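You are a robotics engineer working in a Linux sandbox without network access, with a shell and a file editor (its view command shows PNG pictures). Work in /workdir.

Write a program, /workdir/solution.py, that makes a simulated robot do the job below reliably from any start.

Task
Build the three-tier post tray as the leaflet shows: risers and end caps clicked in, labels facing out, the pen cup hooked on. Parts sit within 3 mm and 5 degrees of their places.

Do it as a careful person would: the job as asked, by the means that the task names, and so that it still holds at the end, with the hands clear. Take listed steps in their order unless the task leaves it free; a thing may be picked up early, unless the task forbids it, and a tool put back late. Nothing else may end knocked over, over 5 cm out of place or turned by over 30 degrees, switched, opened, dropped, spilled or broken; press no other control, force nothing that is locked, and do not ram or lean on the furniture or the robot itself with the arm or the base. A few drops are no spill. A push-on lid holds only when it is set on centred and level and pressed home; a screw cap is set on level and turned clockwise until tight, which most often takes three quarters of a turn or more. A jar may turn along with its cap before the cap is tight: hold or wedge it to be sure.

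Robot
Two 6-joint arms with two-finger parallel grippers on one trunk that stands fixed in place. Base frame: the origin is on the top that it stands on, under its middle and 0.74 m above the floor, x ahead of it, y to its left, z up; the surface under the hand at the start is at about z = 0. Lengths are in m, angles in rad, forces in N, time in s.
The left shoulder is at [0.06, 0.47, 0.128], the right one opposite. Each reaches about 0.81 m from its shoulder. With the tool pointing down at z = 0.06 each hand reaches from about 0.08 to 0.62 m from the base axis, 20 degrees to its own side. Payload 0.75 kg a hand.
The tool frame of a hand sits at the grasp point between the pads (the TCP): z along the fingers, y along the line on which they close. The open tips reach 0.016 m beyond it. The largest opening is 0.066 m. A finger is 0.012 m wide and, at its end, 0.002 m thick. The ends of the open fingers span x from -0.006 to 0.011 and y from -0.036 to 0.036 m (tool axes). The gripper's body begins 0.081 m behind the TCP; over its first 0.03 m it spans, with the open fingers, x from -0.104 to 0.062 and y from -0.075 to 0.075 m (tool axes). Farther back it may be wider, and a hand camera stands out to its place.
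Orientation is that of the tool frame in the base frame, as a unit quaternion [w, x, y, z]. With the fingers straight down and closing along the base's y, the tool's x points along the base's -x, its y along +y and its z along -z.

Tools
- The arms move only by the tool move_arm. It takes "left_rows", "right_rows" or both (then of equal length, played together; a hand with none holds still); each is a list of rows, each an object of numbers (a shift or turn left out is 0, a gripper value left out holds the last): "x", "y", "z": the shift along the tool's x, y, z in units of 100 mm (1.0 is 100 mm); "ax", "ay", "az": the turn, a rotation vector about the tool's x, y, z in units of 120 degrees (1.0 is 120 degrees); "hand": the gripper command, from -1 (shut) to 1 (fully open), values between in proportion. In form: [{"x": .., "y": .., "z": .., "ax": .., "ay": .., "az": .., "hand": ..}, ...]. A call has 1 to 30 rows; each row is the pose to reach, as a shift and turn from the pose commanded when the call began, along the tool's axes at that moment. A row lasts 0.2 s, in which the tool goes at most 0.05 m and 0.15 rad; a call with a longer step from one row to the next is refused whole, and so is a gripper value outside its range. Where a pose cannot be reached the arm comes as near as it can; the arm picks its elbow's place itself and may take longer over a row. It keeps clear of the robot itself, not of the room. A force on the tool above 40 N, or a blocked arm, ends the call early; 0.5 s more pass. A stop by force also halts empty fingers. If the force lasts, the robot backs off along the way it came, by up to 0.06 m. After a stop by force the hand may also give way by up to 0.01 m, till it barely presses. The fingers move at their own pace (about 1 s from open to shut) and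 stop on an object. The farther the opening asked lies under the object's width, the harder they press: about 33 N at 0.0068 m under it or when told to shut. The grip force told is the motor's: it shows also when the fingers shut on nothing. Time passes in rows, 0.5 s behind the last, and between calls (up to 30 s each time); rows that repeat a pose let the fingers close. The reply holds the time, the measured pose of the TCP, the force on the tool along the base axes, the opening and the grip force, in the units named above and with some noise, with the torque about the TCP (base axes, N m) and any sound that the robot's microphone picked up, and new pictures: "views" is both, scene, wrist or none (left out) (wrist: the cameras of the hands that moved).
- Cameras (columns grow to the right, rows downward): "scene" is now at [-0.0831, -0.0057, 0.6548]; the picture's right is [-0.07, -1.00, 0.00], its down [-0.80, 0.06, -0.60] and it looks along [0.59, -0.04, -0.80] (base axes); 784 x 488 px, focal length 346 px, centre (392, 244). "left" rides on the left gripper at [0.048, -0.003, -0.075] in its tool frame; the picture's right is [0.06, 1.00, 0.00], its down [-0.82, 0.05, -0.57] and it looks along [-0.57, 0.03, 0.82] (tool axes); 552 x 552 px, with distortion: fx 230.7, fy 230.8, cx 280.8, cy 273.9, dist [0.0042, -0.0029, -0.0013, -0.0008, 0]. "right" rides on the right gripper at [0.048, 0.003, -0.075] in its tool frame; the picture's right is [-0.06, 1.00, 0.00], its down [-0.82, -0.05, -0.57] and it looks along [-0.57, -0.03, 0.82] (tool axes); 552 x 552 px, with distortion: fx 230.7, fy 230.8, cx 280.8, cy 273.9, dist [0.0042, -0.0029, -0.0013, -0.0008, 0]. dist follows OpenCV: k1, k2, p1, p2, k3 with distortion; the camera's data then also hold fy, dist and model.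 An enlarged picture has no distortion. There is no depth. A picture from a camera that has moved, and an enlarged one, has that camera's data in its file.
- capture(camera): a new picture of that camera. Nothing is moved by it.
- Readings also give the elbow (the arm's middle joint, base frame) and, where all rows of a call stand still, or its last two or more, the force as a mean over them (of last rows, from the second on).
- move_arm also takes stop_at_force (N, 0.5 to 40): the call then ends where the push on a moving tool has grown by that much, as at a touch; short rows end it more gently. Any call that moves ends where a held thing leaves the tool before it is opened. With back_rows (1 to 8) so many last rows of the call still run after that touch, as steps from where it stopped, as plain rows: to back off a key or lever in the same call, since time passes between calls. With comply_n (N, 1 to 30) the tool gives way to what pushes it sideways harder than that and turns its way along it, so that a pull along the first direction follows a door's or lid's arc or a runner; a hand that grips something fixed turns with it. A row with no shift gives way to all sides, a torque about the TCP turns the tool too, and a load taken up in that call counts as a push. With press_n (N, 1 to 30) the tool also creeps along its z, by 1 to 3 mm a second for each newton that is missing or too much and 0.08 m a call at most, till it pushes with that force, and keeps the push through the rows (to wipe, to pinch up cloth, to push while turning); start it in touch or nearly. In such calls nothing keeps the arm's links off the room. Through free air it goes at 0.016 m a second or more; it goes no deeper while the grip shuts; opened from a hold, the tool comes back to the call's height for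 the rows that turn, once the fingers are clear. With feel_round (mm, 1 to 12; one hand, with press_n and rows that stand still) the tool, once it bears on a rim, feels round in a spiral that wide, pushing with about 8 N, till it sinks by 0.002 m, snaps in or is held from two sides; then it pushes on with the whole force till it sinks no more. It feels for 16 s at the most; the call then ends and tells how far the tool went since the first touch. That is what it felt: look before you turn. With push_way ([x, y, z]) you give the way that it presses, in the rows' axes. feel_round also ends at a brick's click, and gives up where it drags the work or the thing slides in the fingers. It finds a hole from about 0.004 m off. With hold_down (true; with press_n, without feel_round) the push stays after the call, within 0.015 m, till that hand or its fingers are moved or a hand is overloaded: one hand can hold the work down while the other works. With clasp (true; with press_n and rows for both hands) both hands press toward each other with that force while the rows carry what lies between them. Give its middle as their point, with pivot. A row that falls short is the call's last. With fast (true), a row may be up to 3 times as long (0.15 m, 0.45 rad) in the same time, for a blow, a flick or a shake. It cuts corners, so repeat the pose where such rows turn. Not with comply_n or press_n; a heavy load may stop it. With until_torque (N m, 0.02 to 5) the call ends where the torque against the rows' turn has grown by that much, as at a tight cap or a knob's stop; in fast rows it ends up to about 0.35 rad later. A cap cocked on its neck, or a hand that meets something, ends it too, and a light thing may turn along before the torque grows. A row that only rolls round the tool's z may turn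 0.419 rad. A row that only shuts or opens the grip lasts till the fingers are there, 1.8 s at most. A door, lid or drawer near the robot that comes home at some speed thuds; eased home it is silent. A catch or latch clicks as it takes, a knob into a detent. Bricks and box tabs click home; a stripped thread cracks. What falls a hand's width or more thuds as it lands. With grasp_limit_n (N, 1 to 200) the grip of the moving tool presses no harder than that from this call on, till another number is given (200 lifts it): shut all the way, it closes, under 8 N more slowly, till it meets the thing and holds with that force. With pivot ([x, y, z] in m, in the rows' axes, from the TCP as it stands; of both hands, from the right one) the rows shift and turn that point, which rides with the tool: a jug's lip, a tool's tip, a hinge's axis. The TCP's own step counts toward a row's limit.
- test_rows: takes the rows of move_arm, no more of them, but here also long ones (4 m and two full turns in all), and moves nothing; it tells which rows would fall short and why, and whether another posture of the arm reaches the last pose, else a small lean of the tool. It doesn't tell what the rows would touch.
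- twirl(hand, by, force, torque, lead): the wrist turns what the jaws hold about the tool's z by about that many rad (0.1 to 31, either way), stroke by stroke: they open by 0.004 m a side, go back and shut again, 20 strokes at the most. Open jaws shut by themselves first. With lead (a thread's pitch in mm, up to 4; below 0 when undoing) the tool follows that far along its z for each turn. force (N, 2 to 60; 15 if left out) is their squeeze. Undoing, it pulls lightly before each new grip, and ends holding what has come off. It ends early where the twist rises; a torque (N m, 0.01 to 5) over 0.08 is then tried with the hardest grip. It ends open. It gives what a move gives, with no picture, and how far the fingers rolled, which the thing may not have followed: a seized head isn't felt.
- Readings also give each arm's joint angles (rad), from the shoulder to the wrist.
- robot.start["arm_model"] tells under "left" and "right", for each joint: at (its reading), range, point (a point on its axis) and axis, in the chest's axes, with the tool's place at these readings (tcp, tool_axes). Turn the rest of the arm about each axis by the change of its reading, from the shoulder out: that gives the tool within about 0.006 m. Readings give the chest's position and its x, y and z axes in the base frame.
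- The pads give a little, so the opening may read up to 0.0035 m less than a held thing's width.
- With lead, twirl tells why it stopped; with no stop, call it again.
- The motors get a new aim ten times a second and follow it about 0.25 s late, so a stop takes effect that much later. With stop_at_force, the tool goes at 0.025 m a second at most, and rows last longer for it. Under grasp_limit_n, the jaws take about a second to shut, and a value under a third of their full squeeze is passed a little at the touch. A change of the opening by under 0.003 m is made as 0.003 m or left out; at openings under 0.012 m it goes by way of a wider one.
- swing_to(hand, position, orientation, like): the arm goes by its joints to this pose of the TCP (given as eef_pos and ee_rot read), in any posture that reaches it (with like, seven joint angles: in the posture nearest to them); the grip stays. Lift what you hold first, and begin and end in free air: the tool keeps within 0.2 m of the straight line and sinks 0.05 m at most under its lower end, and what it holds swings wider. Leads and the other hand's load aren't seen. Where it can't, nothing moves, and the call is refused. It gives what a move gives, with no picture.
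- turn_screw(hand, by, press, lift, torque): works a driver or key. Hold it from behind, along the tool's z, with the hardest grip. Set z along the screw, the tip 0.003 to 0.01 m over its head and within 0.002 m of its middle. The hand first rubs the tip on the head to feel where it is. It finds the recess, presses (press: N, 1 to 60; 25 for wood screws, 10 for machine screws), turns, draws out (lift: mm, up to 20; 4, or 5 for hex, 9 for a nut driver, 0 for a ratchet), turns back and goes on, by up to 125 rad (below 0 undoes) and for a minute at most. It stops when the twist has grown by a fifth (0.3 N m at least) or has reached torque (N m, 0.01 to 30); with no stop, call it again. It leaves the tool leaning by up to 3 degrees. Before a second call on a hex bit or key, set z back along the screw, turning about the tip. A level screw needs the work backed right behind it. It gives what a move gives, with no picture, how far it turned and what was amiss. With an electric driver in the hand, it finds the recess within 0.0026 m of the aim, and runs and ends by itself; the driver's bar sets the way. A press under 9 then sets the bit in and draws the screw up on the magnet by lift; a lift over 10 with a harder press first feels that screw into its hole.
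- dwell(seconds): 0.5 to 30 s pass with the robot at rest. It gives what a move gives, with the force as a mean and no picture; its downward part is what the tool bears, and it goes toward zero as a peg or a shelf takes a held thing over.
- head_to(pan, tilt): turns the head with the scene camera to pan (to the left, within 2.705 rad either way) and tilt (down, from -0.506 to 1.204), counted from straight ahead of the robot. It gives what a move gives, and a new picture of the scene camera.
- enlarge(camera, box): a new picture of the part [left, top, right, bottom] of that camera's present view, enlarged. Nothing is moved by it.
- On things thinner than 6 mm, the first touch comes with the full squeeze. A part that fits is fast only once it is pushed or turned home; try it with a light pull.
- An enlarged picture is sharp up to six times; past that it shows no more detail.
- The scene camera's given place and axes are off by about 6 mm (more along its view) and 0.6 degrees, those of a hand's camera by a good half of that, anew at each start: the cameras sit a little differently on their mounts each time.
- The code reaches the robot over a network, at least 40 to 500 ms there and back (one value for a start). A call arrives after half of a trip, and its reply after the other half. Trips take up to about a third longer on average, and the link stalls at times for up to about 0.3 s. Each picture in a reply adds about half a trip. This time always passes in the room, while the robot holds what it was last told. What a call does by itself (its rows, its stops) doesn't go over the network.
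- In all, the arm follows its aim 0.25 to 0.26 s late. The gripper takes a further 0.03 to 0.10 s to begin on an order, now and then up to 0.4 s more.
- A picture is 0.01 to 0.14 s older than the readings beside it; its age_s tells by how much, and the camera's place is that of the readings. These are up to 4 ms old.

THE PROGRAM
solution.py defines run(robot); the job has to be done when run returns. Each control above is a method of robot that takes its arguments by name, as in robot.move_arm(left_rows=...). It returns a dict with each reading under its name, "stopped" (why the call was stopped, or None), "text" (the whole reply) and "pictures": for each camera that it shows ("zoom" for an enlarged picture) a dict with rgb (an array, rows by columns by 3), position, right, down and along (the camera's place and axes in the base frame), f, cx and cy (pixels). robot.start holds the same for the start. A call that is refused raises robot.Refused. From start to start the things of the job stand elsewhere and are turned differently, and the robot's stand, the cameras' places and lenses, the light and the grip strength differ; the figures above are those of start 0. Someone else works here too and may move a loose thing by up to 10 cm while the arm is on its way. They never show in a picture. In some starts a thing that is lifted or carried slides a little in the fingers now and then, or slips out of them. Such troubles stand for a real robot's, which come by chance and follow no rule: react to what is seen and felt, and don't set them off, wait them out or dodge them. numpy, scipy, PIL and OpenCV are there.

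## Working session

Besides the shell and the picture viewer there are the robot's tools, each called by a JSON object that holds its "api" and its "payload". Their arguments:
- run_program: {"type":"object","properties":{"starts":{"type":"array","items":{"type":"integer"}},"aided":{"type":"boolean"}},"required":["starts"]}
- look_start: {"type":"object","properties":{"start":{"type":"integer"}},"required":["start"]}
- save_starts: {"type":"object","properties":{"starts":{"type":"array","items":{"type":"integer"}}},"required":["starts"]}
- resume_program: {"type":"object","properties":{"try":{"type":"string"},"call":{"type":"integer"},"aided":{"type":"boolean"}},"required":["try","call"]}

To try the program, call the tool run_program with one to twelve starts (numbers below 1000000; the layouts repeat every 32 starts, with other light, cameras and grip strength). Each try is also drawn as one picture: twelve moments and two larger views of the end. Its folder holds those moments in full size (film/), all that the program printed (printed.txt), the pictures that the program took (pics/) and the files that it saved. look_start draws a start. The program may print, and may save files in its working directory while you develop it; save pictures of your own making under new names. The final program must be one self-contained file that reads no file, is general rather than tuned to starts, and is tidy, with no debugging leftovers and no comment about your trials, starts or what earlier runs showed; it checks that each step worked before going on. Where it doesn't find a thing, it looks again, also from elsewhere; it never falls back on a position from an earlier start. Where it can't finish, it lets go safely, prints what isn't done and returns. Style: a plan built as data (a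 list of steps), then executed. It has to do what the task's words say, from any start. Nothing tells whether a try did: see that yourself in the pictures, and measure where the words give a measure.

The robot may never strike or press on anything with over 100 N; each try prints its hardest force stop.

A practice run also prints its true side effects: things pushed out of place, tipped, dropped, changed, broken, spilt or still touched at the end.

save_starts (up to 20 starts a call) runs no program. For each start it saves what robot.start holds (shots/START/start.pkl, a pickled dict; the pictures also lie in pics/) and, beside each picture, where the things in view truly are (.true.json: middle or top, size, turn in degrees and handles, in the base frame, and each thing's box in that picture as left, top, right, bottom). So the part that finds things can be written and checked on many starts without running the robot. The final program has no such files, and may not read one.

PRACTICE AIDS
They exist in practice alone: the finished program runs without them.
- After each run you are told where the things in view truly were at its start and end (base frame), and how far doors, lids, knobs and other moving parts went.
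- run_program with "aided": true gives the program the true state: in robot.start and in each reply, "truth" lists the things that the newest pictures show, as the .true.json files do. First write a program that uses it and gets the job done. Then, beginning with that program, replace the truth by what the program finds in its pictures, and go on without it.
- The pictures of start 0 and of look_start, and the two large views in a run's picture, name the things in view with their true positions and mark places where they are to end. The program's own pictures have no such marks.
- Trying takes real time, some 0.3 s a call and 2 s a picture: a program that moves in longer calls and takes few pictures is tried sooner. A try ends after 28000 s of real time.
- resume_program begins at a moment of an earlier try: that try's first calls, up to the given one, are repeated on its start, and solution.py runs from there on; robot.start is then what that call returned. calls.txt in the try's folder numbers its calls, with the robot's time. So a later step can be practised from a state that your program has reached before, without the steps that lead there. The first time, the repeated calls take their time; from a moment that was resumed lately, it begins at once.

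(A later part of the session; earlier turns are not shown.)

```bash
cd /workdir && cat src/e_arm.py
```

```text
# ---------------------------------------------------------------- arms

LINKS = (((0, 0, 0), 2), ((0, 0, 0), 1), ((0.0596, 0, 0.3), 1), ((0, 0, 0.3), 2), ((0, 0, 0), 1), ((0, 0, 0), 2))
TOOL = shift(0, 0, 0.1997)
LOWEST = np.array([-2.0, -1.2, 0.25, -1.9, 0.3, -2.85])
HIGHEST = np.array([2.0, 1.17, 2.87, 1.9, 2.12, 2.85])
WIDEST = 0.066


def chain(foot, joints):
    """The frames of the six links."""
    frames = []
    for (offset, axis), angle in zip(LINKS, joints):
        link = spin(axis, angle)
        link[:3, 3] = offset
        foot = foot @ link
        frames.append(foot)
    return frames


def jacobian(foot, joints):
    frames = chain(foot, joints)
    axes = np.array([frame[:3, axis] for frame, (_, axis) in zip(frames, LINKS)])
    levers = (frames[-1] @ TOOL)[:3, 3] - np.array([frame[:3, 3] for frame in frames])
    return np.vstack([np.cross(axes, levers).T, axes.T])


def solve(wrists):
    """Joint angles, elbow up, that give the last link these poses over the foot; not a number out of reach."""
    x, y, z = np.moveaxis(wrists[..., :3, 3], -1, 0)
    upper, fore, crook = math.hypot(0.0596, 0.3), 0.3, math.atan2(0.0596, 0.3)
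    cosine = (x * x + y * y + z * z - upper ** 2 - fore ** 2) / (2 * upper * fore)
    bend, waist = np.arccos(np.where(np.abs(cosine) <= 1, cosine, np.nan)), np.arctan2(y, x)
    shoulder = np.arctan2(np.hypot(x, y), z) - np.arctan2(fore * np.sin(bend), upper + fore * cosine) - crook
    pitch = shoulder + bend + crook
    a, b, c, d = np.cos(waist), np.sin(waist), np.cos(pitch), np.sin(pitch)
    back = np.stack([a * c, b * c, -d, -b, a, 0 * a, a * d, b * d, c], -1).reshape(np.shape(x) + (3, 3))
    rest = back @ wrists[..., :3, :3]
    return np.stack([waist, shoulder, bend + crook, np.arctan2(rest[..., 1, 2], rest[..., 0, 2]),
                     np.arccos(np.clip(rest[..., 2, 2], -1, 1)), np.arctan2(rest[..., 2, 1], -rest[..., 2, 0])], -1)


FINGER_LINES = np.array([[[-15.2, 3.45, -18.1], [-2.8, 0, 16.7]], [[-2.8, 0, 16.7], [5.2, 0, 16.7]],
                         [[5.95, 3.0, 19.1], [13.4, 16.5, -15.4]]]) * MM
FINGER_HULL = np.array([[5.2, 0, 16.7], [5.2, 2, 16.7], [-2.8, 0, 16.7], [-29, 6.5, -50], [-16, 6, -69], [24, 5, -44],
                        [26, 23, -43], [19, 26, -58], [17, 26, -69], [15, 18, -20]]) * MM
FINGER_CUTS = np.array([[-69, -17, 18, 6, 26], [-46, -28, 26, 5, 23], [-17, -15, 14, 2, 16], [16.5, -3, 5.2, 0, 2]]) * MM
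FINGER_DOTS = np.array([(x, y, z) for z in np.array([16.5, 11, 6, 0, -6, -12, -18, -26, -35, -46, -58, -69]) * MM
                        for cut in [[np.interp(z, FINGER_CUTS[:, 0], column) for column in FINGER_CUTS.T[1:]]]
                        for x in np.linspace(*cut[:2], 3 if z > 0.008 else 5) for y in cut[2:]])
PALM_BOXES = np.array([[[-104, -28, -125], [62, 28, -81]], [[-30, -75, -115], [30, 75, -81]],
                       [[36, -24, -95], [64, 24, -64]]]) * MM
PALM_DOTS = np.vstack([lattice(low + 0.012, high - 0.012, 0.022) for low, high in PALM_BOXES])
LIMBS = ((0, (0, 0, -0.09), (0, 0, 0), 0.07), (1, (0, 0, 0), (0, 0, 0.29), 0.05), (2, (0, 0, 0), (0, 0, 0.15), 0.05),
         (3, (0, 0, -0.12), (0, 0, 0), 0.045), (5, (0, 0, 0.03), (0, 0, 0.07), 0.05))
STIFFNESS = np.array([43.0, 200.0, 210.0, 15.0, 66.0, 10.0])
MASSES = ((1, (0.02, 0, 0.2), 0.8), (3, (0, 0, -0.12), 0.9), (5, (0, 0, 0.1), 1.0))
SAG = np.array([0.0, 0.0025, 0.0018, 0.021, 0.015, 0.0])
PLAY = np.array([0.0044, 0.004, 0.0042, 0.0026, 0.0023, 0.005])
PARKED = np.array([0.0, -0.6, 1.75, 0.0, 1.9, 0.0])
BASE_RADIUS, BASE_HEIGHT = 0.117, 0.09


def strain(joints):
    """How awkward a posture is."""
    margin = np.minimum(joints - LOWEST, HIGHEST - joints)
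    return ((0.45 / (joints[..., 2] - 0.19)) ** 2 + (0.3 / joints[..., 4]) ** 2 + ((0.05 / margin) ** 2).sum(-1) +
            0.15 * joints[..., 3] ** 2 + 0.03 * joints[..., 5] ** 2)


def fingers(points, opening):
    return [points * (1, side, 1) + (0, side * opening / 2, 0) for side in (-1, 1)]


class Stopped(Exception):
    """A step went wrong and has to be begun anew."""


class Blocked(Stopped):
    """A step cannot be done the way it was begun."""


class Misheld(Blocked):
    """A part lies in the hand in a way that is not known."""


class Link:
    """The line to the robot. It hands each reply's readings to the arms and counts the clicks that are heard."""

    def __init__(self, robot):
        self.robot, self.arms, self.clicks, self.moves = robot, [], 0, 0

    def call(self, name, **arguments):
        reply = getattr(self.robot, name)(**arguments)
        self.moves += name == "move_arm"
        self.clicks += any(word in str(reply.get("heard")) for word in ("snap", "click"))
        for arm in self.arms:
            if arm.side + "_eef_pos" in reply:
                arm.read(reply)
        return reply


class Arm:
    """One arm: its readings, where its links truly are, and its moves."""

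    def __init__(self, link, world, side):
        self.link, self.world, self.side, robot = link, world, side, link.robot
        sign = 1 if side == "right" else -1
        self.signs = np.array([sign, 1, 1, sign, 1, sign])
        self.mount = shift(*np.add(robot.start["chest position"], (0.06, -sign * 0.47, 0)))
        self.joints, self.links, self.held, self.grasp, self.gripped = np.zeros(6), [], None, None, 0.0
        self.taken = None
        self.foot = frame = world.add(Frame(side + " foot", self.mount), doubt(1.5, 1.5, 0.1, 0.1))
        for (offset, axis), unsure in zip(LINKS, (0.015, 0.012, 0.012, 0.03, 0.03, 0.04)):
            frame = Frame(side + " link", shift(*offset), frame)
            self.links.append(world.add(frame, np.eye(6)[3 + axis] * unsure, frame.world))
        self.hand = world.add(Frame(side + " hand", TOOL, frame), doubt(1.5, 1.5, 0.4, 0.4))
        self.read(robot.start)
        self.lens = inv(self.nominal(self.joints)) @ camera_pose(robot.start["pictures"][side])
        self.camera = world.add(Frame(side + " camera", self.lens, self.hand), np.zeros(6))
        self.aim, self.anchored, self.trim, self.stick = self.joints, False, np.zeros(6), np.zeros(6)
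        self.denied, self.shunned = [], []

    def nominal(self, joints):
        return chain(self.mount, joints)[-1] @ TOOL

    @property
    def parked(self):
        return np.abs(self.joints - PARKED).max() < 0.1

    @property
    def holding(self):
        return self.opening > max(self.gripped - 0.004, 0.45 * self.gripped)

    @property
    def load(self):
        return self.held.kind.mass if self.held else 0.0

    @property
    def touching(self):
        """Whether something bears the hand up by more than the joints' friction could show."""
        return self.force[2] > 9

    @property
    def offsets(self):
        """True joint angles less the readings."""
        angles = [math.atan2(link.local[(axis + 2) % 3, (axis + 1) % 3], link.local[(axis + 1) % 3, (axis + 1) % 3])
                  for link, (_, axis) in zip(self.links, LINKS)]
        return wrap(angles - self.joints)

    def read(self, reply):
        joints = np.delete(reply[self.side + "_joint angles"], 2) * self.signs
        w, x, y, z = reply[self.side + "_ee_rot"]
        tool = self.nominal(joints)
        miss = np.concatenate([reply[self.side + "_eef_pos"] - tool[:3, 3],
                               rotvec(Rotation.from_quat([x, y, z, w]).as_matrix() @ tool[:3, :3].T)])
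        weight = np.repeat([5, 0.6], 3)
        rows = jacobian(self.mount, joints) * weight[:, None]
        joints = joints + np.linalg.solve(rows.T @ rows + np.eye(6), rows.T @ (miss * weight))
        travel = min(norm(joints - self.joints), 0.5)
        for link, (_, axis), change, slack in zip(self.links, LINKS, joints - self.joints, (1, 1, 1, 2, 2, 2)):
            link.local = link.local @ spin(axis, change)
            if travel > 0.002:
                self.world.loosen(link, np.eye(6)[3 + axis] * slack * (0.001 + 0.004 * travel ** 0.5), link.world)
        self.joints, self.opening = joints, reply[self.side + "_opening"]
        self.force, self.squeeze = np.array(reply[self.side + "_force"]), reply[self.side + "_grip_force"]

    def solve(self, tools, spare=0.0):
        """The readings at which the hand truly has these poses; not a number out of the joints' range."""
        joints = solve(inv(self.foot.local) @ tools @ inv(self.hand.local)) - self.offsets
        return np.where(((joints > LOWEST - spare) & (joints < HIGHEST + spare)).all(-1, keepdims=True), joints, np.nan)

    def price(self, tools):
        """How awkward these poses of the hand are, and how near to those in which something has just gone wrong."""
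        joints = self.solve(tools)
        return strain(joints) + sum(0.7 * np.exp(-(lengths(joints - bad) / 0.25) ** 2) for bad in self.shunned)

    def reach(self, tool):
        joints = self.solve(tool, 0.04)
        if np.isnan(joints).any():
            raise Stopped(f"the {self.side} arm cannot reach that far")
        return joints

    def balls(self, joints, opening):
        """The hand's true pose at these readings, and centres and radii of balls that fill the arm."""
        frames = chain(self.foot.local, joints + self.offsets)
        tool = frames[-1] @ self.hand.local
        parts = [(apply(tool, np.vstack(fingers(FINGER_DOTS, opening))), 0.0), (apply(tool, PALM_DOTS), 0.018)]
        parts += [(apply(frames[link], np.linspace(a, b, 2 + int(norm(np.subtract(a, b)) / 0.04))), radius)
                  for link, a, b, radius in LIMBS[1:]]
        return tool, np.vstack([p for p, _ in parts]), np.concatenate([np.full(len(p), r) for p, r in parts])

    def leeway(self, joints, opening):
        """How far the hand is from where the robot does not take it: near the base, or where it has fallen short."""
        gaps = [0.3 * (norm(joints - aim) - 0.1) for aim in self.denied]
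        if joints[2] > 1.9:
            tool = shift(*-self.mount[:2, 3]) @ self.nominal(self.balance(joints)[0])
            for dots, radius in ((np.vstack(fingers(FINGER_DOTS, opening)), 0), (PALM_DOTS, 0.011)):
                x, y, z = apply(tool, dots).T
                gaps.append(np.maximum(np.hypot(x, y) - BASE_RADIUS, z - BASE_HEIGHT).min() - radius)
        return min(gaps, default=1.0)

    def cover(self, view):
        """Marks the pixels that this arm may hide."""
        hand, own = self.hand.world, view.camera is self.camera
        hulls = [apply(hand, hull) for hull in fingers(FINGER_HULL, self.opening)]
        if own:
            hulls.append(apply(hand, [[x, y, z] for x, z in ((-0.02, -0.069), (0, -0.085)) for y in (-0.2, 0.2)]))
        else:
            hulls += [apply(hand, lattice(low, high, 1)) for low, high in PALM_BOXES]
            ball = np.array([unit(way) for way in lattice((-1, -1, -1), (1, 1, 1), 1)])
            hulls += [np.vstack([apply(self.links[link].world, end + ball * radius) for end in (a, b)])
                      for link, a, b, radius in LIMBS]
            hulls.append(apply(self.foot.world, np.vstack([RING * 0.112 - (0, 0, z) for z in (0.128, 0.11)])))
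        mask = np.zeros_like(view.covered)
        for hull in hulls:
            pixels, depth = view.pixels(hull)
            if own or depth.min() > 0.02:
                cv2.fillConvexPoly(mask, cv2.convexHull(np.rint(np.clip(pixels, -2e4, 2e4)).astype(np.int32)), 1)
        width = 2 * int(1 + view.f * (0.0065 if own else 0.004)) + 1
        view.covered |= cv2.dilate(mask, np.ones((width, width), np.uint8))

    def find_fingers(self, views):
        """The camera's place on the hand by the outline of the open fingers in some views, and how well that matched."""
        view, points, tangents = views[0], [], []
        for side, lines in zip((-1, 1), fingers(FINGER_LINES, self.opening)):
            for (a, b), count in zip(lines, (14, 7, 14)):
                points.append(a + np.linspace(0.12, 0.88, count)[:, None] * (b - a))
                tangents.append(np.tile((b - a) * side, (count, 1)))
        points, tangents = np.vstack(points), np.vstack(tangents)

        def placed(change):
            return shift(*change[:3]) @ self.lens @ pose(rot(change[3:]))

        def pixels(change, places=points):
            local = apply(inv(placed(change)), places)
            return local[..., :2] / local[..., 2:] * view.f + view.centre

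        change, grey = np.zeros(6), np.max([each.tones(0.7).mean(2) for each in views], axis=0)
        along = pixels(change, points + tangents * 0.001) - pixels(change)
        across = (along / np.linalg.norm(along, axis=1)[:, None])[:, ::-1] * (1, -1)
        for step, count in ((2, 6), (0.7, 3)):
            tries = lattice(*(np.full(3, k * count * step * MM) for k in (-1, 1)), step * MM * 1.001)
            at = pixels(change, points - tries[:, None])
            rise = view.sample(tone(grey), at + across * step * 2) - view.sample(tone(grey), at - across * step * 2)
            change[:3] += tries[np.clip(rise, -1, 3).sum(1).argmax()]
        for width in (3, 2, 1.5):
            spots = np.arange(-width, width + 0.01, 0.1)[:, None]
            strip = pixels(change)[:, None] + across[:, None] * spots
            rise = view.sample(grey, strip + across[:, None] / 2) - view.sample(grey, strip - across[:, None] / 2)
            found, weight = strip[np.arange(len(strip)), rise.argmax(1)], np.clip(rise.max(1) / 15, 0, 1)
            change = least_squares(lambda x: np.concatenate([
                np.arcsinh(((pixels(x) - found) * across).sum(1) * weight / 0.3), x[:3] / 0.004, x[3:] / 0.005]),
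                change, x_scale=0.001).x
        match = np.mean((np.abs(((pixels(change) - found) * across).sum(1)) < 0.6) & (weight > 0.5))
        return match, placed(change)

    def rows(self, aims):
        """Joint aims through the given ones, close enough to each other for one row each; closer with a load."""
        result, last = [], self.aim
        for aim in aims:
            ways = [self.nominal(joints) for joints in np.linspace(last, aim, 7)]
            steps = np.array([twist(inv(a) @ b) for a, b in zip(ways, ways[1:])])
            longest = max(lengths(steps[:, :3]).max() / 0.042, lengths(steps[:, 3:]).max() / 0.135)
            result += list(np.linspace(last, aim, 2 + int(6 * longest * (1 + 2 * self.load)))[1:])
            last = aim
        return result

    def anchor(self):
        """Makes the commanded pose known again. Rows are given from it, and a stop changes it."""
        aim = self.balance(self.joints)[0]
        tool = self.nominal(aim)
        x, y, z, w = Rotation.from_matrix(tool[:3, :3]).as_quat()
        try:
            self.link.call("swing_to", hand=self.side, position=tool[:3, 3].tolist(), orientation=[w, x, y, z],
                           like=np.insert(self.joints * self.signs, 2, 0).tolist())
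            self.aim, self.anchored = aim, True
        except self.link.robot.Refused:
            self.anchored = False

    def play(self, aims, opening=None):
        """Runs through joint aims."""
        while aims:
            if not self.anchored:
                self.anchor()
            aims, start, rows = self.rows(aims), inv(self.nominal(self.aim)), []
            now, aims = aims[:30], aims[30:]
            for aim in now:
                step = twist(start @ self.nominal(aim)) / np.repeat([0.1, 120 * DEG], 3)
                rows.append(dict(zip(("x", "y", "z", "ax", "ay", "az"), step.tolist())))
                if opening is not None:
                    rows[-1]["hand"] = float(np.clip(2 * opening / WIDEST - 1, -1, 1))
            reply = self.link.call("move_arm", **{self.side + "_rows": rows})
            self.aim = now[-1]
            if reply["stopped"]:
                self.aim, self.anchored = self.joints, False
                raise Stopped(f"the {self.side} arm stopped: {reply['stopped']}")
            if "out of reach" in reply["text"]:
                if self.leeway(self.aim, self.opening) < 0.015 or norm(self.aim - self.joints) > 0.06:
                    self.denied.append(self.aim)
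                self.aim, self.anchored = self.balance(self.joints)[0], False

    def balance(self, joints):
        """The aim that just bears the arm's weight at these readings, and how far past it each joint gives way."""
        frames, weights = chain(self.mount, joints), np.zeros(6)
        loads = list(MASSES)
        if self.held:
            loads.append((5, apply(TOOL @ self.held.local, self.held.shape.middle), 2 * self.load))
        for link, point, mass in loads:
            x, y, _ = apply(frames[link], point)
            for k, (frame, (_, axis)) in enumerate(zip(frames[:link + 1], LINKS)):
                weights[k] += 9.81 * mass * ((x - frame[0, 3]) * frame[1, axis] - (y - frame[1, 3]) * frame[0, axis])
        return joints + self.trim - SAG * weights, PLAY + self.stick + 0.001 * np.abs(weights)

    def follow(self, path, opening=None, learn=0.4):
        """Runs through joint readings, aiming past each joint's play, and learns from where the arm comes to rest."""
        if not self.anchored:
            self.anchor()
        middle, play = self.balance(self.joints)
        aims, way = [], np.clip((self.aim - middle) / play, -1, 1)
        for last, joints in zip([self.joints, *path], path):
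            way = np.where(np.abs(joints - last) > 0.0006, np.sign(joints - last), way * 0.3)
            middle, play = self.balance(joints)
            aims.append(middle + way * play)
        self.play(aims + aims[-1:], opening)
        miss = path[-1] - self.joints
        if learn and self.anchored and not self.touching:
            far = norm((jacobian(self.mount, self.joints) @ miss)[:3]) > 0.004
            self.trim = np.clip(self.trim + (0.75 if far else learn) * miss * (np.abs(way) > 0.5), -0.04, 0.04)
            self.stick = np.clip(self.stick + 0.1 * way * np.clip(miss, -0.006, 0.006), -0.0015, 0.003)

    def line(self, tool, gap=0.012):
        """Joint readings along the straight way to a true pose of the hand."""
        start = self.hand.world
        count = 1 + int(norm(tool[:3, 3] - start[:3, 3]) / gap)
        return [self.reach(blend(start, tool, (k + 1) / count)) for k in range(count)]

    def move(self, tool, opening=None, learn=0.3, gap=0.012):
        self.follow(self.line(tool, gap), opening, learn)

    def grip(self, opening):
        if not self.anchored:
            self.anchor()
        self.play([self.aim] * 3, opening)

    def push(self, forces, point, joints=None):
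        """Presses down at a point with one force after the other, from these readings."""
        joints = self.joints if joints is None else joints
        torques = jacobian(self.mount, joints).T @ np.concatenate([-UP, np.cross(point - self.hand.world[:3, 3], -UP)])
        middle, play = self.balance(joints)
        aims = [middle + torques * force / STIFFNESS + np.clip(torques * force / (STIFFNESS * play), -1, 1) * play
                for force in forces]
        self.play(aims + aims[-1:])

    def relax(self, opening=None):
        self.play([self.balance(self.joints)[0]] * 2, opening)
```

```bash
cd /workdir && cat src/g_find.py src/h_grasp.py
```

```text
# ---------------------------------------------------------------- finding things

HUES = (BLUE, ORANGE, GREEN, YELLOW, RED, WOOD)
WORK_AREA = np.array([(0.045, -0.62), (0.72, 0.62)])


def colour_gap(tones, rgb, dim, bright):
    """How far tones are from a colour in any light between dim and bright."""
    target = tone(np.asarray(rgb, float))
    least, most = (np.linalg.norm(tone(np.multiply(rgb, k)), axis=-1) / np.linalg.norm(target, axis=-1) for k in (dim, bright))
    light = np.clip((tones * target).sum(-1) / (target * target).sum(-1), least, most)
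    return np.linalg.norm(tones - light[..., None] * target, axis=-1)


def hue_gap(tones, rgb, dim=0.45, bright=1.35):
    """The same, allowing for the sheen that makes a colour paler at a glancing view."""
    return np.min([colour_gap(tones, np.multiply(rgb, 1 - sheen) + 130 * sheen, dim, bright) + sheen
                   for sheen in (0, 0.2, 0.4)[:3 if rgb in HUES[:-1] else 1]], axis=0)


class Sketch:
    """A window of a view on a coarse grid: its colours in white light, and what the known things show there."""

    def __init__(self, cell, view, step, window=None):
        low, high = np.clip(window, 0, view.size - 1) if window else ((0, 0), view.size - 1)
        self.view, self.step, self.corner = view, step, np.array(low, float)
        self.pixels = np.stack(np.meshgrid(*(np.arange(a, b + 0.01, step) for a, b in zip(low, high))), -1)
        self.things, size = cell.world.things + [cell.board][:cell.board.known], self.pixels.shape[:2]
        which, _, depth, _ = view.render(self.things, self.pixels.reshape(-1, 2))
        self.which = which.reshape(size)
        eye, rays = view.camera.world[:3, 3], view.rays(self.pixels)
        self.points = eye + rays * np.minimum(depth.reshape(size), eye[2] / np.maximum(-rays[..., 2], 0.01))[..., None]
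        self.open = view.clear(self.pixels, 0) & ~self.showing(cell.board) & ~self.showing(cell.parts["leaflet"])
        self.open &= ((self.points[..., :2] > WORK_AREA[0]) & (self.points[..., :2] < WORK_AREA[1])).all(-1)
        rgb = view.sample(view.tones(0.3 + 0.25 * step), self.pixels)
        bare = rgb[self.open & (self.which < 0)]
        if view.camera not in cell.gains and len(bare):
            cell.gains[view.camera] = TABLE_RGB / np.median(bare[bare.sum(1) > 0.8 * np.median(bare.sum(1))], axis=0)
        self.tones = tone(rgb * cell.gains.get(view.camera, 1))

    def showing(self, thing):
        return np.isin(self.which, [number for number, other in enumerate(self.things) if other.rides(thing)])

    def likeness(self, part, change=None):
        """From -1 to 1, how much each point shows the part and not what would be there without it."""
        rivals = [hue_gap(self.tones, rgb) for rgb in HUES if rgb != part.rgb]
        rivals.append(colour_gap(self.tones, GREY, 0.1, 2.4) if part.rgb in HUES else np.full(self.open.shape, 2.5))
        behind = colour_gap(self.tones, TABLE_RGB, 0.62, 1.35)
        for number in np.unique(self.which[self.open & (self.which >= 0)]):
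            thing, at = self.things[number], ndimage.binary_dilation(self.which == number, np.ones((3, 3)))
            behind[at] = np.minimum(behind[at], hue_gap(self.tones[at], thing.rgb, *thing.light) - 0.15)
        if change is not None:
            changed = change(self.points)
            behind = np.where(np.isnan(changed), behind, changed - 0.8)
        score = np.clip(2 * (np.min([*rivals, behind], axis=0) - hue_gap(self.tones, part.rgb, *part.light)), -1, 1)
        foreign = np.clip(behind - 1, np.where(self.which < 0, -1, -0.5), 0.25)
        return (np.maximum(score, foreign) * self.open).astype(np.float32)

    def outline(self, shape, where):
        """The mask of a shape at a pose, and the grid point of the mask's corner."""
        hulls = [(self.view.pixels(apply(where, hull))[0] - self.corner) / self.step for hull in shape.hulls]
        low, high = np.floor(np.vstack(hulls).min(0)), np.ceil(np.vstack(hulls).max(0))
        mask = np.zeros(np.minimum(high - low + 1, 400).astype(int)[::-1], np.uint8)
        for hull in hulls:
            cv2.fillConvexPoly(mask, cv2.convexHull(np.rint((hull - low) * 16).astype(np.int32)), 1, cv2.LINE_8, 4)
        return mask.astype(np.float32), low


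def changes(cell, part, view):
    """A function that tells how much the overview has changed at some points since it last showed the part."""
    before = part.backdrop
    if before is None or view.camera is not cell.eye:
        return None
    now = cell.overview
    gap = np.linalg.norm(tone(now.tones(0.8)) - tone(before.view.tones(0.8)), axis=2)
    old = cv2.resize(before.showing(part).astype(np.uint8), tuple(now.size), interpolation=cv2.INTER_NEAREST)
    gap[(cv2.dilate(old, np.ones((9, 9), np.uint8)) | before.view.covered) > 0] = np.nan
    return lambda points: now.sample(gap, now.pixels(points)[0])


def spots(cell, part, view, count=4):
    """The points in a view that look most like the part."""
    sketch = Sketch(cell, view, 2)
    away = np.median(view.pixels(sketch.points)[1])
    size = math.sqrt(np.prod(np.sort(part.shape.most - part.shape.least)[1:])) * view.f / away / sketch.step
    score = cv2.GaussianBlur(np.maximum(sketch.likeness(part, changes(cell, part, view)) - 0.25, 0), (0, 0), max(0.3 * size, 1))
    peaks = np.nonzero((score == ndimage.maximum_filter(score, 3 + int(size))) & (score > max(0.35 * score.max(), 0.04)))
    return sketch.points[peaks][np.argsort(-score[peaks])[:count]]


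def guesses(cell, part, view, spot, level):
    """Poses near a spot, on or over a level, in which the part's outline covers its colour best, each with how well it does."""
    pixel, away = view.pixels(spot)
    radius = part.shape.radius * view.f / away
    reach = radius * 1.6 + 0.012 * view.f / away
    sketch = Sketch(cell, view, max(1, round(radius / 32)), (pixel - reach, pixel + reach))
    score = sketch.likeness(part, changes(cell, part, view))
    score = cv2.morphologyEx(cv2.medianBlur(score, 3), cv2.MORPH_CLOSE, np.ones((5, 5), np.uint8))
    near = (score > 0.3) & (np.linalg.norm(sketch.pixels - pixel, axis=2) < reach)
    if near.sum() < 20:
        return []
    if part.shape.radius < 0.09:
        level = np.percentile(sketch.points[near][:, 2], 30)
    score, found = np.pad(score, 24), []
    for rest in part.kind.rests:
        ring = []
        for yaw in np.arange(0, 360, 6 if part.shape.radius > 0.06 else 10) * DEG:
            height = apply(part.resting(rz(yaw) @ rest, spot, level), part.shape.middle)[2]
            mask, corner = sketch.outline(part.shape, part.resting(rz(yaw) @ rest, view.on_level(pixel, height), level))
            if (np.array(mask.shape) <= score.shape).all():
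                _, best, _, at = cv2.minMaxLoc(cv2.matchTemplate(score, mask, cv2.TM_CCORR))
                middle = view.on_level(pixel + (at - corner - 24) * sketch.step, height)
                ring.append((best / max(near.sum(), 0.6 * mask.sum()), part.resting(rz(yaw) @ rest, middle, level)))
        peaks = [each for k, each in enumerate(ring) if each[0] >= max(ring[k - 1][0], ring[(k + 1) % len(ring)][0])]
        found += sorted(peaks, key=lambda each: -each[0])[:5]
    return sorted(found, key=lambda each: -each[0])


def try_pose(cell, part, view, where):
    """Fits the part from a guessed pose; tells how many of its edge points should show, and the share that does."""
    world, big = cell.world, part.shape.radius > 0.09
    world.put(part, where, None, doubt(40, 0.3, 0.15, 6) if big else doubt(25, 2, 3, 10))
    away = view.pixels(part.middle)[1]
    world.fit([view], cell.family(part), np.clip(part.shape.radius * view.f / away / 45, 2, 6))
    return world.support(*cell.family(part))


def raise_clear(cell, part, view):
    """Moves a small part toward the camera until it lies on what it would else be sunk in."""
    way = view.camera.world[:3, 3] - part.middle
    others = [thing for thing in cell.world.things if thing is not part and thing.shape.radius > 0.09]
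    for rise in np.arange(7 * (part.shape.radius < 0.09)) * MM:
        dots = apply(part.world, part.shape.dots) + way * rise / way[2]
        if all(thing.shape.distance(apply(inv(thing.world), dots)).min() > -0.8 * MM for thing in others):
            part.local = shift(*way * rise / way[2]) @ part.local
            break


def ink(view, label):
    """Whether the label's face that is turned to the camera bears text, and which face that is; None if edge on."""
    way = unit(apply(inv(label.world), view.camera.world[:3, 3]) - label.shape.middle)
    side = np.sign(way[1])
    pixels, away = view.pixels(apply(label.world, lattice((-0.012, side * 0.004, 0.007), (0.012, side * 0.004, 0.021), 0.0006)))
    if abs(way[1]) * 0.028 * view.f / away.mean() < 11 or abs(way[1]) < 0.11 or view.clear(pixels).mean() < 0.9:
        return None, side
    grey = view.sample(view.tones(0.5), pixels).sum(1) + 20
    dark, bright = np.percentile(grey, (12, 88))
    log('   ink',round(abs(way[1]),2),round(bright/dark,2))
    return bright > 1.3 * dark, side


def read_label(cell, label, view):
    """Turns the label's frame so that the text is at -y, if the view shows that."""
    text, side = ink(view, label)
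    if text is not None:
        label.read = True
        if text == (side > 0):
            cell.world.turn(label, rz(math.pi))


def search(cell, part, view, least):
    """Looks for a lost part in a view and in enlargements of it; tells whether it is found with more than the least
    share of its edges matched. A stack is looked for by its top tray."""
    world, best = cell.world, None
    top = max((each for each in cell.parts.values() if each is part or each.kind in TRAYS and each.rides(part)),
              key=lambda each: each.world[2, 3])
    for spot in spots(cell, top, view):
        close = cell.enlarge(view, spot + lattice(*np.outer((-1, 1), (1, 1, 0.3)) * part.shape.radius, 9), 6)
        poses = guesses(cell, top, close, spot, top.world[2, 3] * (top is not part))
        saved, below = world.saved(), inv(top.world) @ part.world
        for cover, where in poses:
            if cover > max(0.2, 0.7 * poses[0][0]):
                due, share = try_pose(cell, part, close, where @ below)
                merit = cover + share * (1 + 0.15 * math.log(max(due, 1) / 50))
                log('   guess',part.name,twist(where)[:3]*1e3,round(heading(where)/DEG),round(lean(where)/DEG),'cover %.2f due %d share %.2f merit %.2f'%(cover,due,share,merit))
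                if share > least and due > 10 and (not best or merit > best[0]):
                    best = merit, world.saved(), close
                world.restore(saved)
        if best and best[0] > 1.25:
            break
    if not best or best[0] < 0.7:
        return False
    world.restore(best[1])
    cell.fit([best[2]], [part])
    raise_clear(cell, part, best[2])
    part.fitted, part.read = part.fitted and part.kind is BOTTOM_TRAY, part.kind is not LABEL
    if not part.read:
        read_label(cell, part, best[2])
    return True


def confirm(cell, part, view):
    """Fits a thing near where it is thought to be; tells how many edge points should show, and the share that does."""
    world, family = cell.world, cell.family(part)
    close = cell.enlarge(view, np.vstack([apply(thing.world, thing.shape.corners) for thing in family]))
    saved, best = world.saved(), None
    for unsure in [np.zeros(6)] if part.parent else [doubt(1, 0, 0, 0.5), doubt(10, 0, 0, 6)]:
        world.restore(saved)
        world.loosen(part, unsure)
        dues, shares = np.transpose(cell.fit([close], family))
        share = dues @ shares / max(dues.sum(), 1e-9)
        log("confirm", part.name, dues.sum(), share)
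        if not best or share > best[1] + 0.08:
            best = dues.sum(), share, world.saved()
        if share > 0.5:
            break
    world.restore(best[2])
    return best[:2]


def locate(cell, part, view):
    """Makes sure that a thing is where it was, or else finds it; None if the view does not tell."""
    due, share = confirm(cell, part, view) if part.known else (np.inf, 0)
    if due > 10 and share > (0.25 if part.parent else 0.5):
        return True
    before, part.lost = cell.world.saved(), True
    if search(cell, part, view, max(0.25, share + 0.05 if due > 10 else 0)):
        return True
    cell.world.restore(before)
    return None if due <= 10 or 0.2 < share < 0.33 else bool(share > 0.2)

# ---------------------------------------------------------------- choosing grasps

HOVER = 0.035 * UP
BACKS = [(back * MM, spread * MM) for spread in (20, 10) for back in (0, 4, 8, 11, 13, 14.5, 16, 17.5)]
PALM_CORNERS = np.array([(-0.104, 0, -0.081), (0.062, 0, -0.081), (0.064, 0, -0.064)])


@dataclass
class Grasp:
    """An arm, the pose of its hand in a part's frame, the part's width there, and where the part is to go."""

    arm: Arm
    tool: np.ndarray
    width: float
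    opening: float
    start: np.ndarray
    end: np.ndarray
    fitting: bool
    cost: float


def grips(kind, fitting):
    """All poses of a hand on a kind of part, with the width and the price of each."""
    most = 11 if fitting or kind in TRAYS else 17 if kind is RISER else 31
    rows = [(place(*point) @ CLOSING[axis] @ rz(flip * DEG) @ ry(math.pi - tilt), width * MM, worse)
            for point, axis, width, worse in kind.holds if worse < 1 or not fitting
            for flip in (0, 180)[:1 if len(kind.turns) > 2 else 2] for tilt in np.arange(-most, most + 1) * 0.1]
    return (np.array(column) for column in zip(*rows))


def ease(arm, tools, tilt=0.0, lift=HOVER):
    """The price of each pose of the hand, reached from above; infinite where it cannot be."""
    prices = np.full(tools.shape[:-2], np.inf)
    fair = (tools[..., 2, 2] < -0.42) & (np.abs(tools[..., 2, 1]) < 0.3)
    fair &= (tools[..., 2, :3] @ PALM_CORNERS.T).min(-1) + tools[..., 2, 3] > -0.003
    tools = tools[fair]
    slant = np.arctan2(-tools[:, 2, 0], -tools[:, 2, 2])
    price = np.maximum(arm.price(tools), arm.price(shift(*lift) @ tools))
    prices[fair] = np.nan_to_num(price + (slant - tilt) ** 2 + 2 * np.minimum(slant, 0) ** 2, nan=np.inf)
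    return prices


def hold_prices(arm, kind, poses, tools, lift=HOVER):
    """For each pose of a part and each grip, the price of the best way to hold it so."""
    return ease(arm, np.array(poses)[:, None, None] @ (np.array(kind.turns) @ tools[:, None]), kind.tilt, lift).min(2)


def first_free(cell, arm, tools, prices, openings, skip=(), lift=HOVER, need=0.0012):
    """Price and index of the best pose in which the hand touches nothing, with a price on small gaps."""
    best = None
    for index in zip(*np.unravel_index(np.argsort(prices, axis=None)[:10], prices.shape)):
        if prices[index] >= (best[0] if best else np.inf):
            break
        gap = np.inf
        for way, opening in [(0 * lift, opening) for opening in openings] + [(lift, openings[0])]:
            if gap >= need:
                gap = min(gap, cell.clearance(arm, arm.solve(shift(*way) @ tools[index]), opening, skip=skip))
        if gap >= need and (not best or prices[index] + need / gap < best[0]):
            best = prices[index] + need / gap, index
    return best


def choose_grasp(cell, part, ends, prices=(0.0,), fitting=False, skip=()):
    """The best grasp to take a part from where it is to one of some poses; None if there is none."""
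    kind, turns, ends = part.kind, np.array(part.kind.turns), np.array(ends)
    tools, widths, worse = grips(kind, fitting)
    lift = kind.approach(ends[0]) if fitting else HOVER
    bounds = np.array([worse + hold_prices(arm, kind, [part.world], tools)[0] +
                       (hold_prices(arm, kind, ends, tools, lift) + np.array(prices)[:, None]).min(0) for arm in cell.arms])
    best = None
    for side, number in zip(*np.unravel_index(np.argsort(bounds, axis=None), bounds.shape)):
        arm, width = cell.arms[side], widths[number]
        if bounds[side, number] + 0.15 >= (best.cost if best else np.inf):
            break
        for back, spread in BACKS:
            extra = worse[number] + (back / (0.006 if kind in TRAYS else 0.025)) ** 2 + 60 * (0.02 - spread)
            if best and bounds[side, number] - worse[number] + extra + 0.1 >= best.cost:
                continue
            tool, opening = tools[number] @ shift(z=-back), min(width + spread, WIDEST)
            starts, finals = part.world @ turns @ tool, ends[:, None] @ turns @ tool
            start = first_free(cell, arm, starts, ease(arm, starts, kind.tilt), [opening], skip)
            final = start and first_free(cell, arm, finals, ease(arm, finals, kind.tilt, lift) + np.array(prices)[:, None],
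                                         [opening, width + 0.004], (part, *skip), lift)
            if final and (not best or extra + start[0] + final[0] < best.cost):
                best = Grasp(arm, tool, width, opening, turns[start[1]], ends[final[1][0]], fitting,
                             extra + start[0] + final[0])
    return best


class Floor:
    """A map of the bare table: how far each point is from the nearest thing."""

    CELL = 0.003

    def __init__(self, footprints):
        taken = np.ones(np.ceil(np.ptp(WORK_AREA, axis=0) / self.CELL).astype(int)[::-1], np.uint8)
        for points in footprints:
            cv2.fillConvexPoly(taken, cv2.convexHull(np.rint((points[:, :2] - WORK_AREA[0]) / self.CELL).astype(np.int32)), 0)
        self.map = (ndimage.distance_transform_edt(taken) - ndimage.distance_transform_edt(1 - taken)) * self.CELL

    def room(self, points):
        """The least distance of the points along the last axis but one."""
        cells = np.clip(np.rint((points[..., :2] - WORK_AREA[0]) / self.CELL), 0, np.array(self.map.shape[::-1]) - 1)
        return self.map[cells[..., 1].astype(int), cells[..., 0].astype(int)].min(-1)


def footprint(thing, where=None):
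    return apply(thing.world if where is None else where, thing.shape.hull)


def floor_without(cell, parts):
    things = [thing for thing in cell.world.things + [cell.board] if not any(thing.rides(part) for part in parts)]
    return Floor([footprint(thing) for thing in things] + cell.fixtures[0].shape.hulls)


def free_poses(cell, part, reserved):
    """Poses in which a part can be laid down on the bare table, away from the reserved floor, with their prices."""
    floor, spots = floor_without(cell, [part]), lattice((0.1, -0.36, 0), (0.54, 0.36, 0), 0.015)
    radius, big = part.shape.radius, part.kind in TRAYS
    room, apart = floor.room(spots[:, None]), 1.0 if big else Floor(reserved).room(spots[:, None])
    prices = 0.03 / np.maximum(room - radius * (0.4 if big else 1), 1e-4) + 0.06 / np.maximum(apart - radius, 1e-4)
    prices = prices + 1.5 * np.linalg.norm(spots - part.middle, axis=1)
    poses, costs = [], []
    for _ in range(7):
        spot, price = spots[prices.argmin()], prices.min()
        prices[np.linalg.norm(spots - spot, axis=1) < (0.03 if big else 0.09)] = np.inf
        for rest in part.kind.rests[:4]:
            for yaw in np.arange(0, 360, 15) * DEG:
                where = part.resting(rz(yaw) @ rest, spot)
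                if price < 6 and lean(rest) < 2 and floor.room(apply(where, part.shape.dots)) > 0.012:
                    poses.append(where)
                    costs.append(price)
    return np.reshape(poses, (-1, 4, 4)), np.array(costs)


def way_round(cell, part, goal, reserved, fitting):
    """A grasp to lay a part down so that it gets to its goal from there with the fewest further grasps."""
    kind, turns = part.kind, np.array(part.kind.turns)
    poses, prices = free_poses(cell, part, reserved)
    if not len(poses):
        return None

    def table(places, fitting):
        tools, _, worse = grips(kind, fitting)
        return np.hstack([hold_prices(arm, kind, places, tools) + worse / 2 for arm in cell.arms])

    def last(arm, tool, width, worse):
        tools, lift = goal @ turns @ tool @ shift(z=-0.013), kind.approach(goal)
        found = first_free(cell, arm, tools, ease(arm, tools, kind.tilt, lift), [width + 0.01], cell.movables, lift)
        return found[0] + worse / 2 if found else np.inf

    loose = table(poses, False)
    direct = (table(poses, fitting) + [last(arm, *grip) for arm in cell.arms for grip in zip(*grips(kind, fitting))]).min(1)
    further = np.array([((row + loose).min(1) + prices + direct).min() for row in loose]) + 4
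    return choose_grasp(cell, part, poses, prices + np.minimum(direct, further))
```

```bash
cd /workdir && ls runs | tail -12; cat dev/brief.py; cat dev/devtools.py; cat dev/ed.py
```

```text
015_start18
015_start2
015_start3
015_start4
015_start6
015_start9
016_start4
017_start4
018_start33
018_start35
018_start38
018_start44
"""brief.py run first last: one line per insertion attempt"""
import sys,re
L=open(f'/workdir/runs/{sys.argv[1]}/log.txt').read().split('\n');a,b=int(sys.argv[2]),int(sys.argv[3])
cur='';held=''
def m(l):
    v=[float(x) for x in re.search(r'\[([^\]]*)\]',l).group(1).split()];return v
def s3(v): return ' '.join('%.1f'%(sum(v[k::3])/len(v[k::3])) for k in range(3))
for l in L:
    g=re.match(r'#(\d+)\s+(.*)',l)
    if not g or not a<=int(g.group(1))<=b: continue
    t=g.group(2)
    if t.startswith('held 0.3'): held=t[9:].replace(',','')
    elif t.startswith('lined'):
        if cur: print(cur)
        v=re.findall(r'\[([^\]]*)\]',t);cur='#%s %s aim %s | %s'%(g.group(1),held,v[0],s3([float(x) for x in v[1].split()]));nd=0
    elif t.startswith('down'):
        nd+=1
        if nd==1: cur+=' > '+s3(m(t))
    elif t.startswith('seat ') and cur and '>>' not in cur: cur+=' >> '+s3(m(t))
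    elif t.startswith(('==','Trouble','dropped','found','t=','seated','laid','grip','press')):
        if cur: print(cur);cur=''
        print('#'+g.group(1),t[:110])
if cur: print(cur)

# ---------------------------------------------------------------- DEV
import pickle,time,os
from PIL import Image
np.set_printoptions(precision=2,suppress=True,linewidth=220)
U6=np.repeat([1e3,1/DEG],3)
class Rec:
    def __init__(s,r): s.r=r;s.start=r.start;s.Refused=r.Refused;s.log=[];s.n=0;s.t=0
    def __getattr__(s,name):
        def f(**kw):
            rep=getattr(s.r,name)(**kw);s.n+=1;s.t=rep.get('t',s.t)
            d={k:v for k,v in rep.items() if k not in('pictures','arm_model')}
            d['pictures']={c:{k:v for k,v in p.items() if k!='rgb'} for c,p in (rep.get('pictures') or {}).items()}
            s.log.append((name,kw,d))
            x=[l for l in rep['text'].split('\n') if not l.startswith(('left_','right_','chest','head pan','t:','left joints','right joints','stops so far'))]
            if x and name in('move_arm','swing_to','dwell'): log('   t=%.0f'%s.t,' | '.join(x)[:300])
            return rep
        return f
    def save(s): pickle.dump(s.log,open('log.pkl','wb'))
NOV=[0]
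def overlay(view,world,tag='',up=1):
    E=Edges(view,world.things,world.things,1)
    im=cv2.resize(view.rgb,None,fx=up,fy=up,interpolation=cv2.INTER_CUBIC)
    im=(255*(im/255.)**0.7).astype('u1')
    cov=cv2.resize(view.covered,None,fx=up,fy=up,interpolation=cv2.INTER_NEAREST)
    im[cv2.morphologyEx(cov,cv2.MORPH_GRADIENT,np.ones((2,2),'u1'))>0]=(200,0,200)
    if E.count:
        for p,k in zip(E.pixels,E.match(1)[4]):
            cv2.circle(im,tuple(np.rint(((p+.5)*up-.5)*16).astype(int)),14,(0,255,0) if k>0.3 else (255,0,0),-1,cv2.LINE_AA,4)
    cv2.putText(im,tag,(4,14),0,.5,(255,255,0),1,cv2.LINE_AA)
    return im
_fit=Cell.fit
def fit_dbg(self,views,focus):
    r=_fit(self,views,focus)
    n=getattr(self.link.robot,'n',0)
    for k,v in enumerate(views):
        Image.fromarray(overlay(v,self.world,'%d %s'%(n,' '.join('%s %d/%.2f'%(f.name,*x) for f,x in zip(focus,r))))).save('ov%04d_%d.jpg'%(n,k),quality=88)
    return r
Cell.fit=fit_dbg
import builtins
def _f(x):
    if isinstance(x,float): return round(float(x),4)
    if isinstance(x,(list,tuple)): return [_f(k) if not isinstance(k,float) else round(float(k),2) for k in x]
    if isinstance(x,np.ndarray) and x.dtype.kind=='f': return '['+' '.join('%.1f'%k for k in x.ravel())+']'
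    return x
LOGF=[None,None]
def log(*a):
    if LOGF[0] is None: LOGF[0]=open('log.txt','w')
    builtins.print('#%d'%getattr(LOGF[1],'n',0),*[_f(x) for x in a],flush=True,file=LOGF[0])
def print(*a):
    log(*a)
    if a[0]=='Trouble:' and not isinstance(a[1],Stopped):
        import traceback;log('EXC',traceback.format_exc());builtins.print('EXC',repr(a[1])[:100])
    if a[0]!='Trouble:': builtins.print(str(a[0])[:90],flush=True)
_run=run
def run(robot):
    pickle.dump({k:v for k,v in robot.start.items()},open('start.pkl','wb'))
    robot=LOGF[1]=Rec(robot)
    try: (globals().get('main') or _run)(robot)
    finally: robot.save()
def sub(f,a,b,n=1):
    f='/workdir/src/'+f+'.py' if '/' not in f else f
    s=open(f).read();assert s.count(a)>=1,(f,a);s=s.replace(a,b) if n==0 else s.replace(a,b,n);open(f,'w').write(s)
def between(f,a,b,new):
    f='/workdir/src/'+f+'.py' if '/' not in f else f
    s=open(f).read();i=s.index(a);j=s.index(b,i) if b else len(s);open(f,'w').write(s[:i]+new+s[j:])
```

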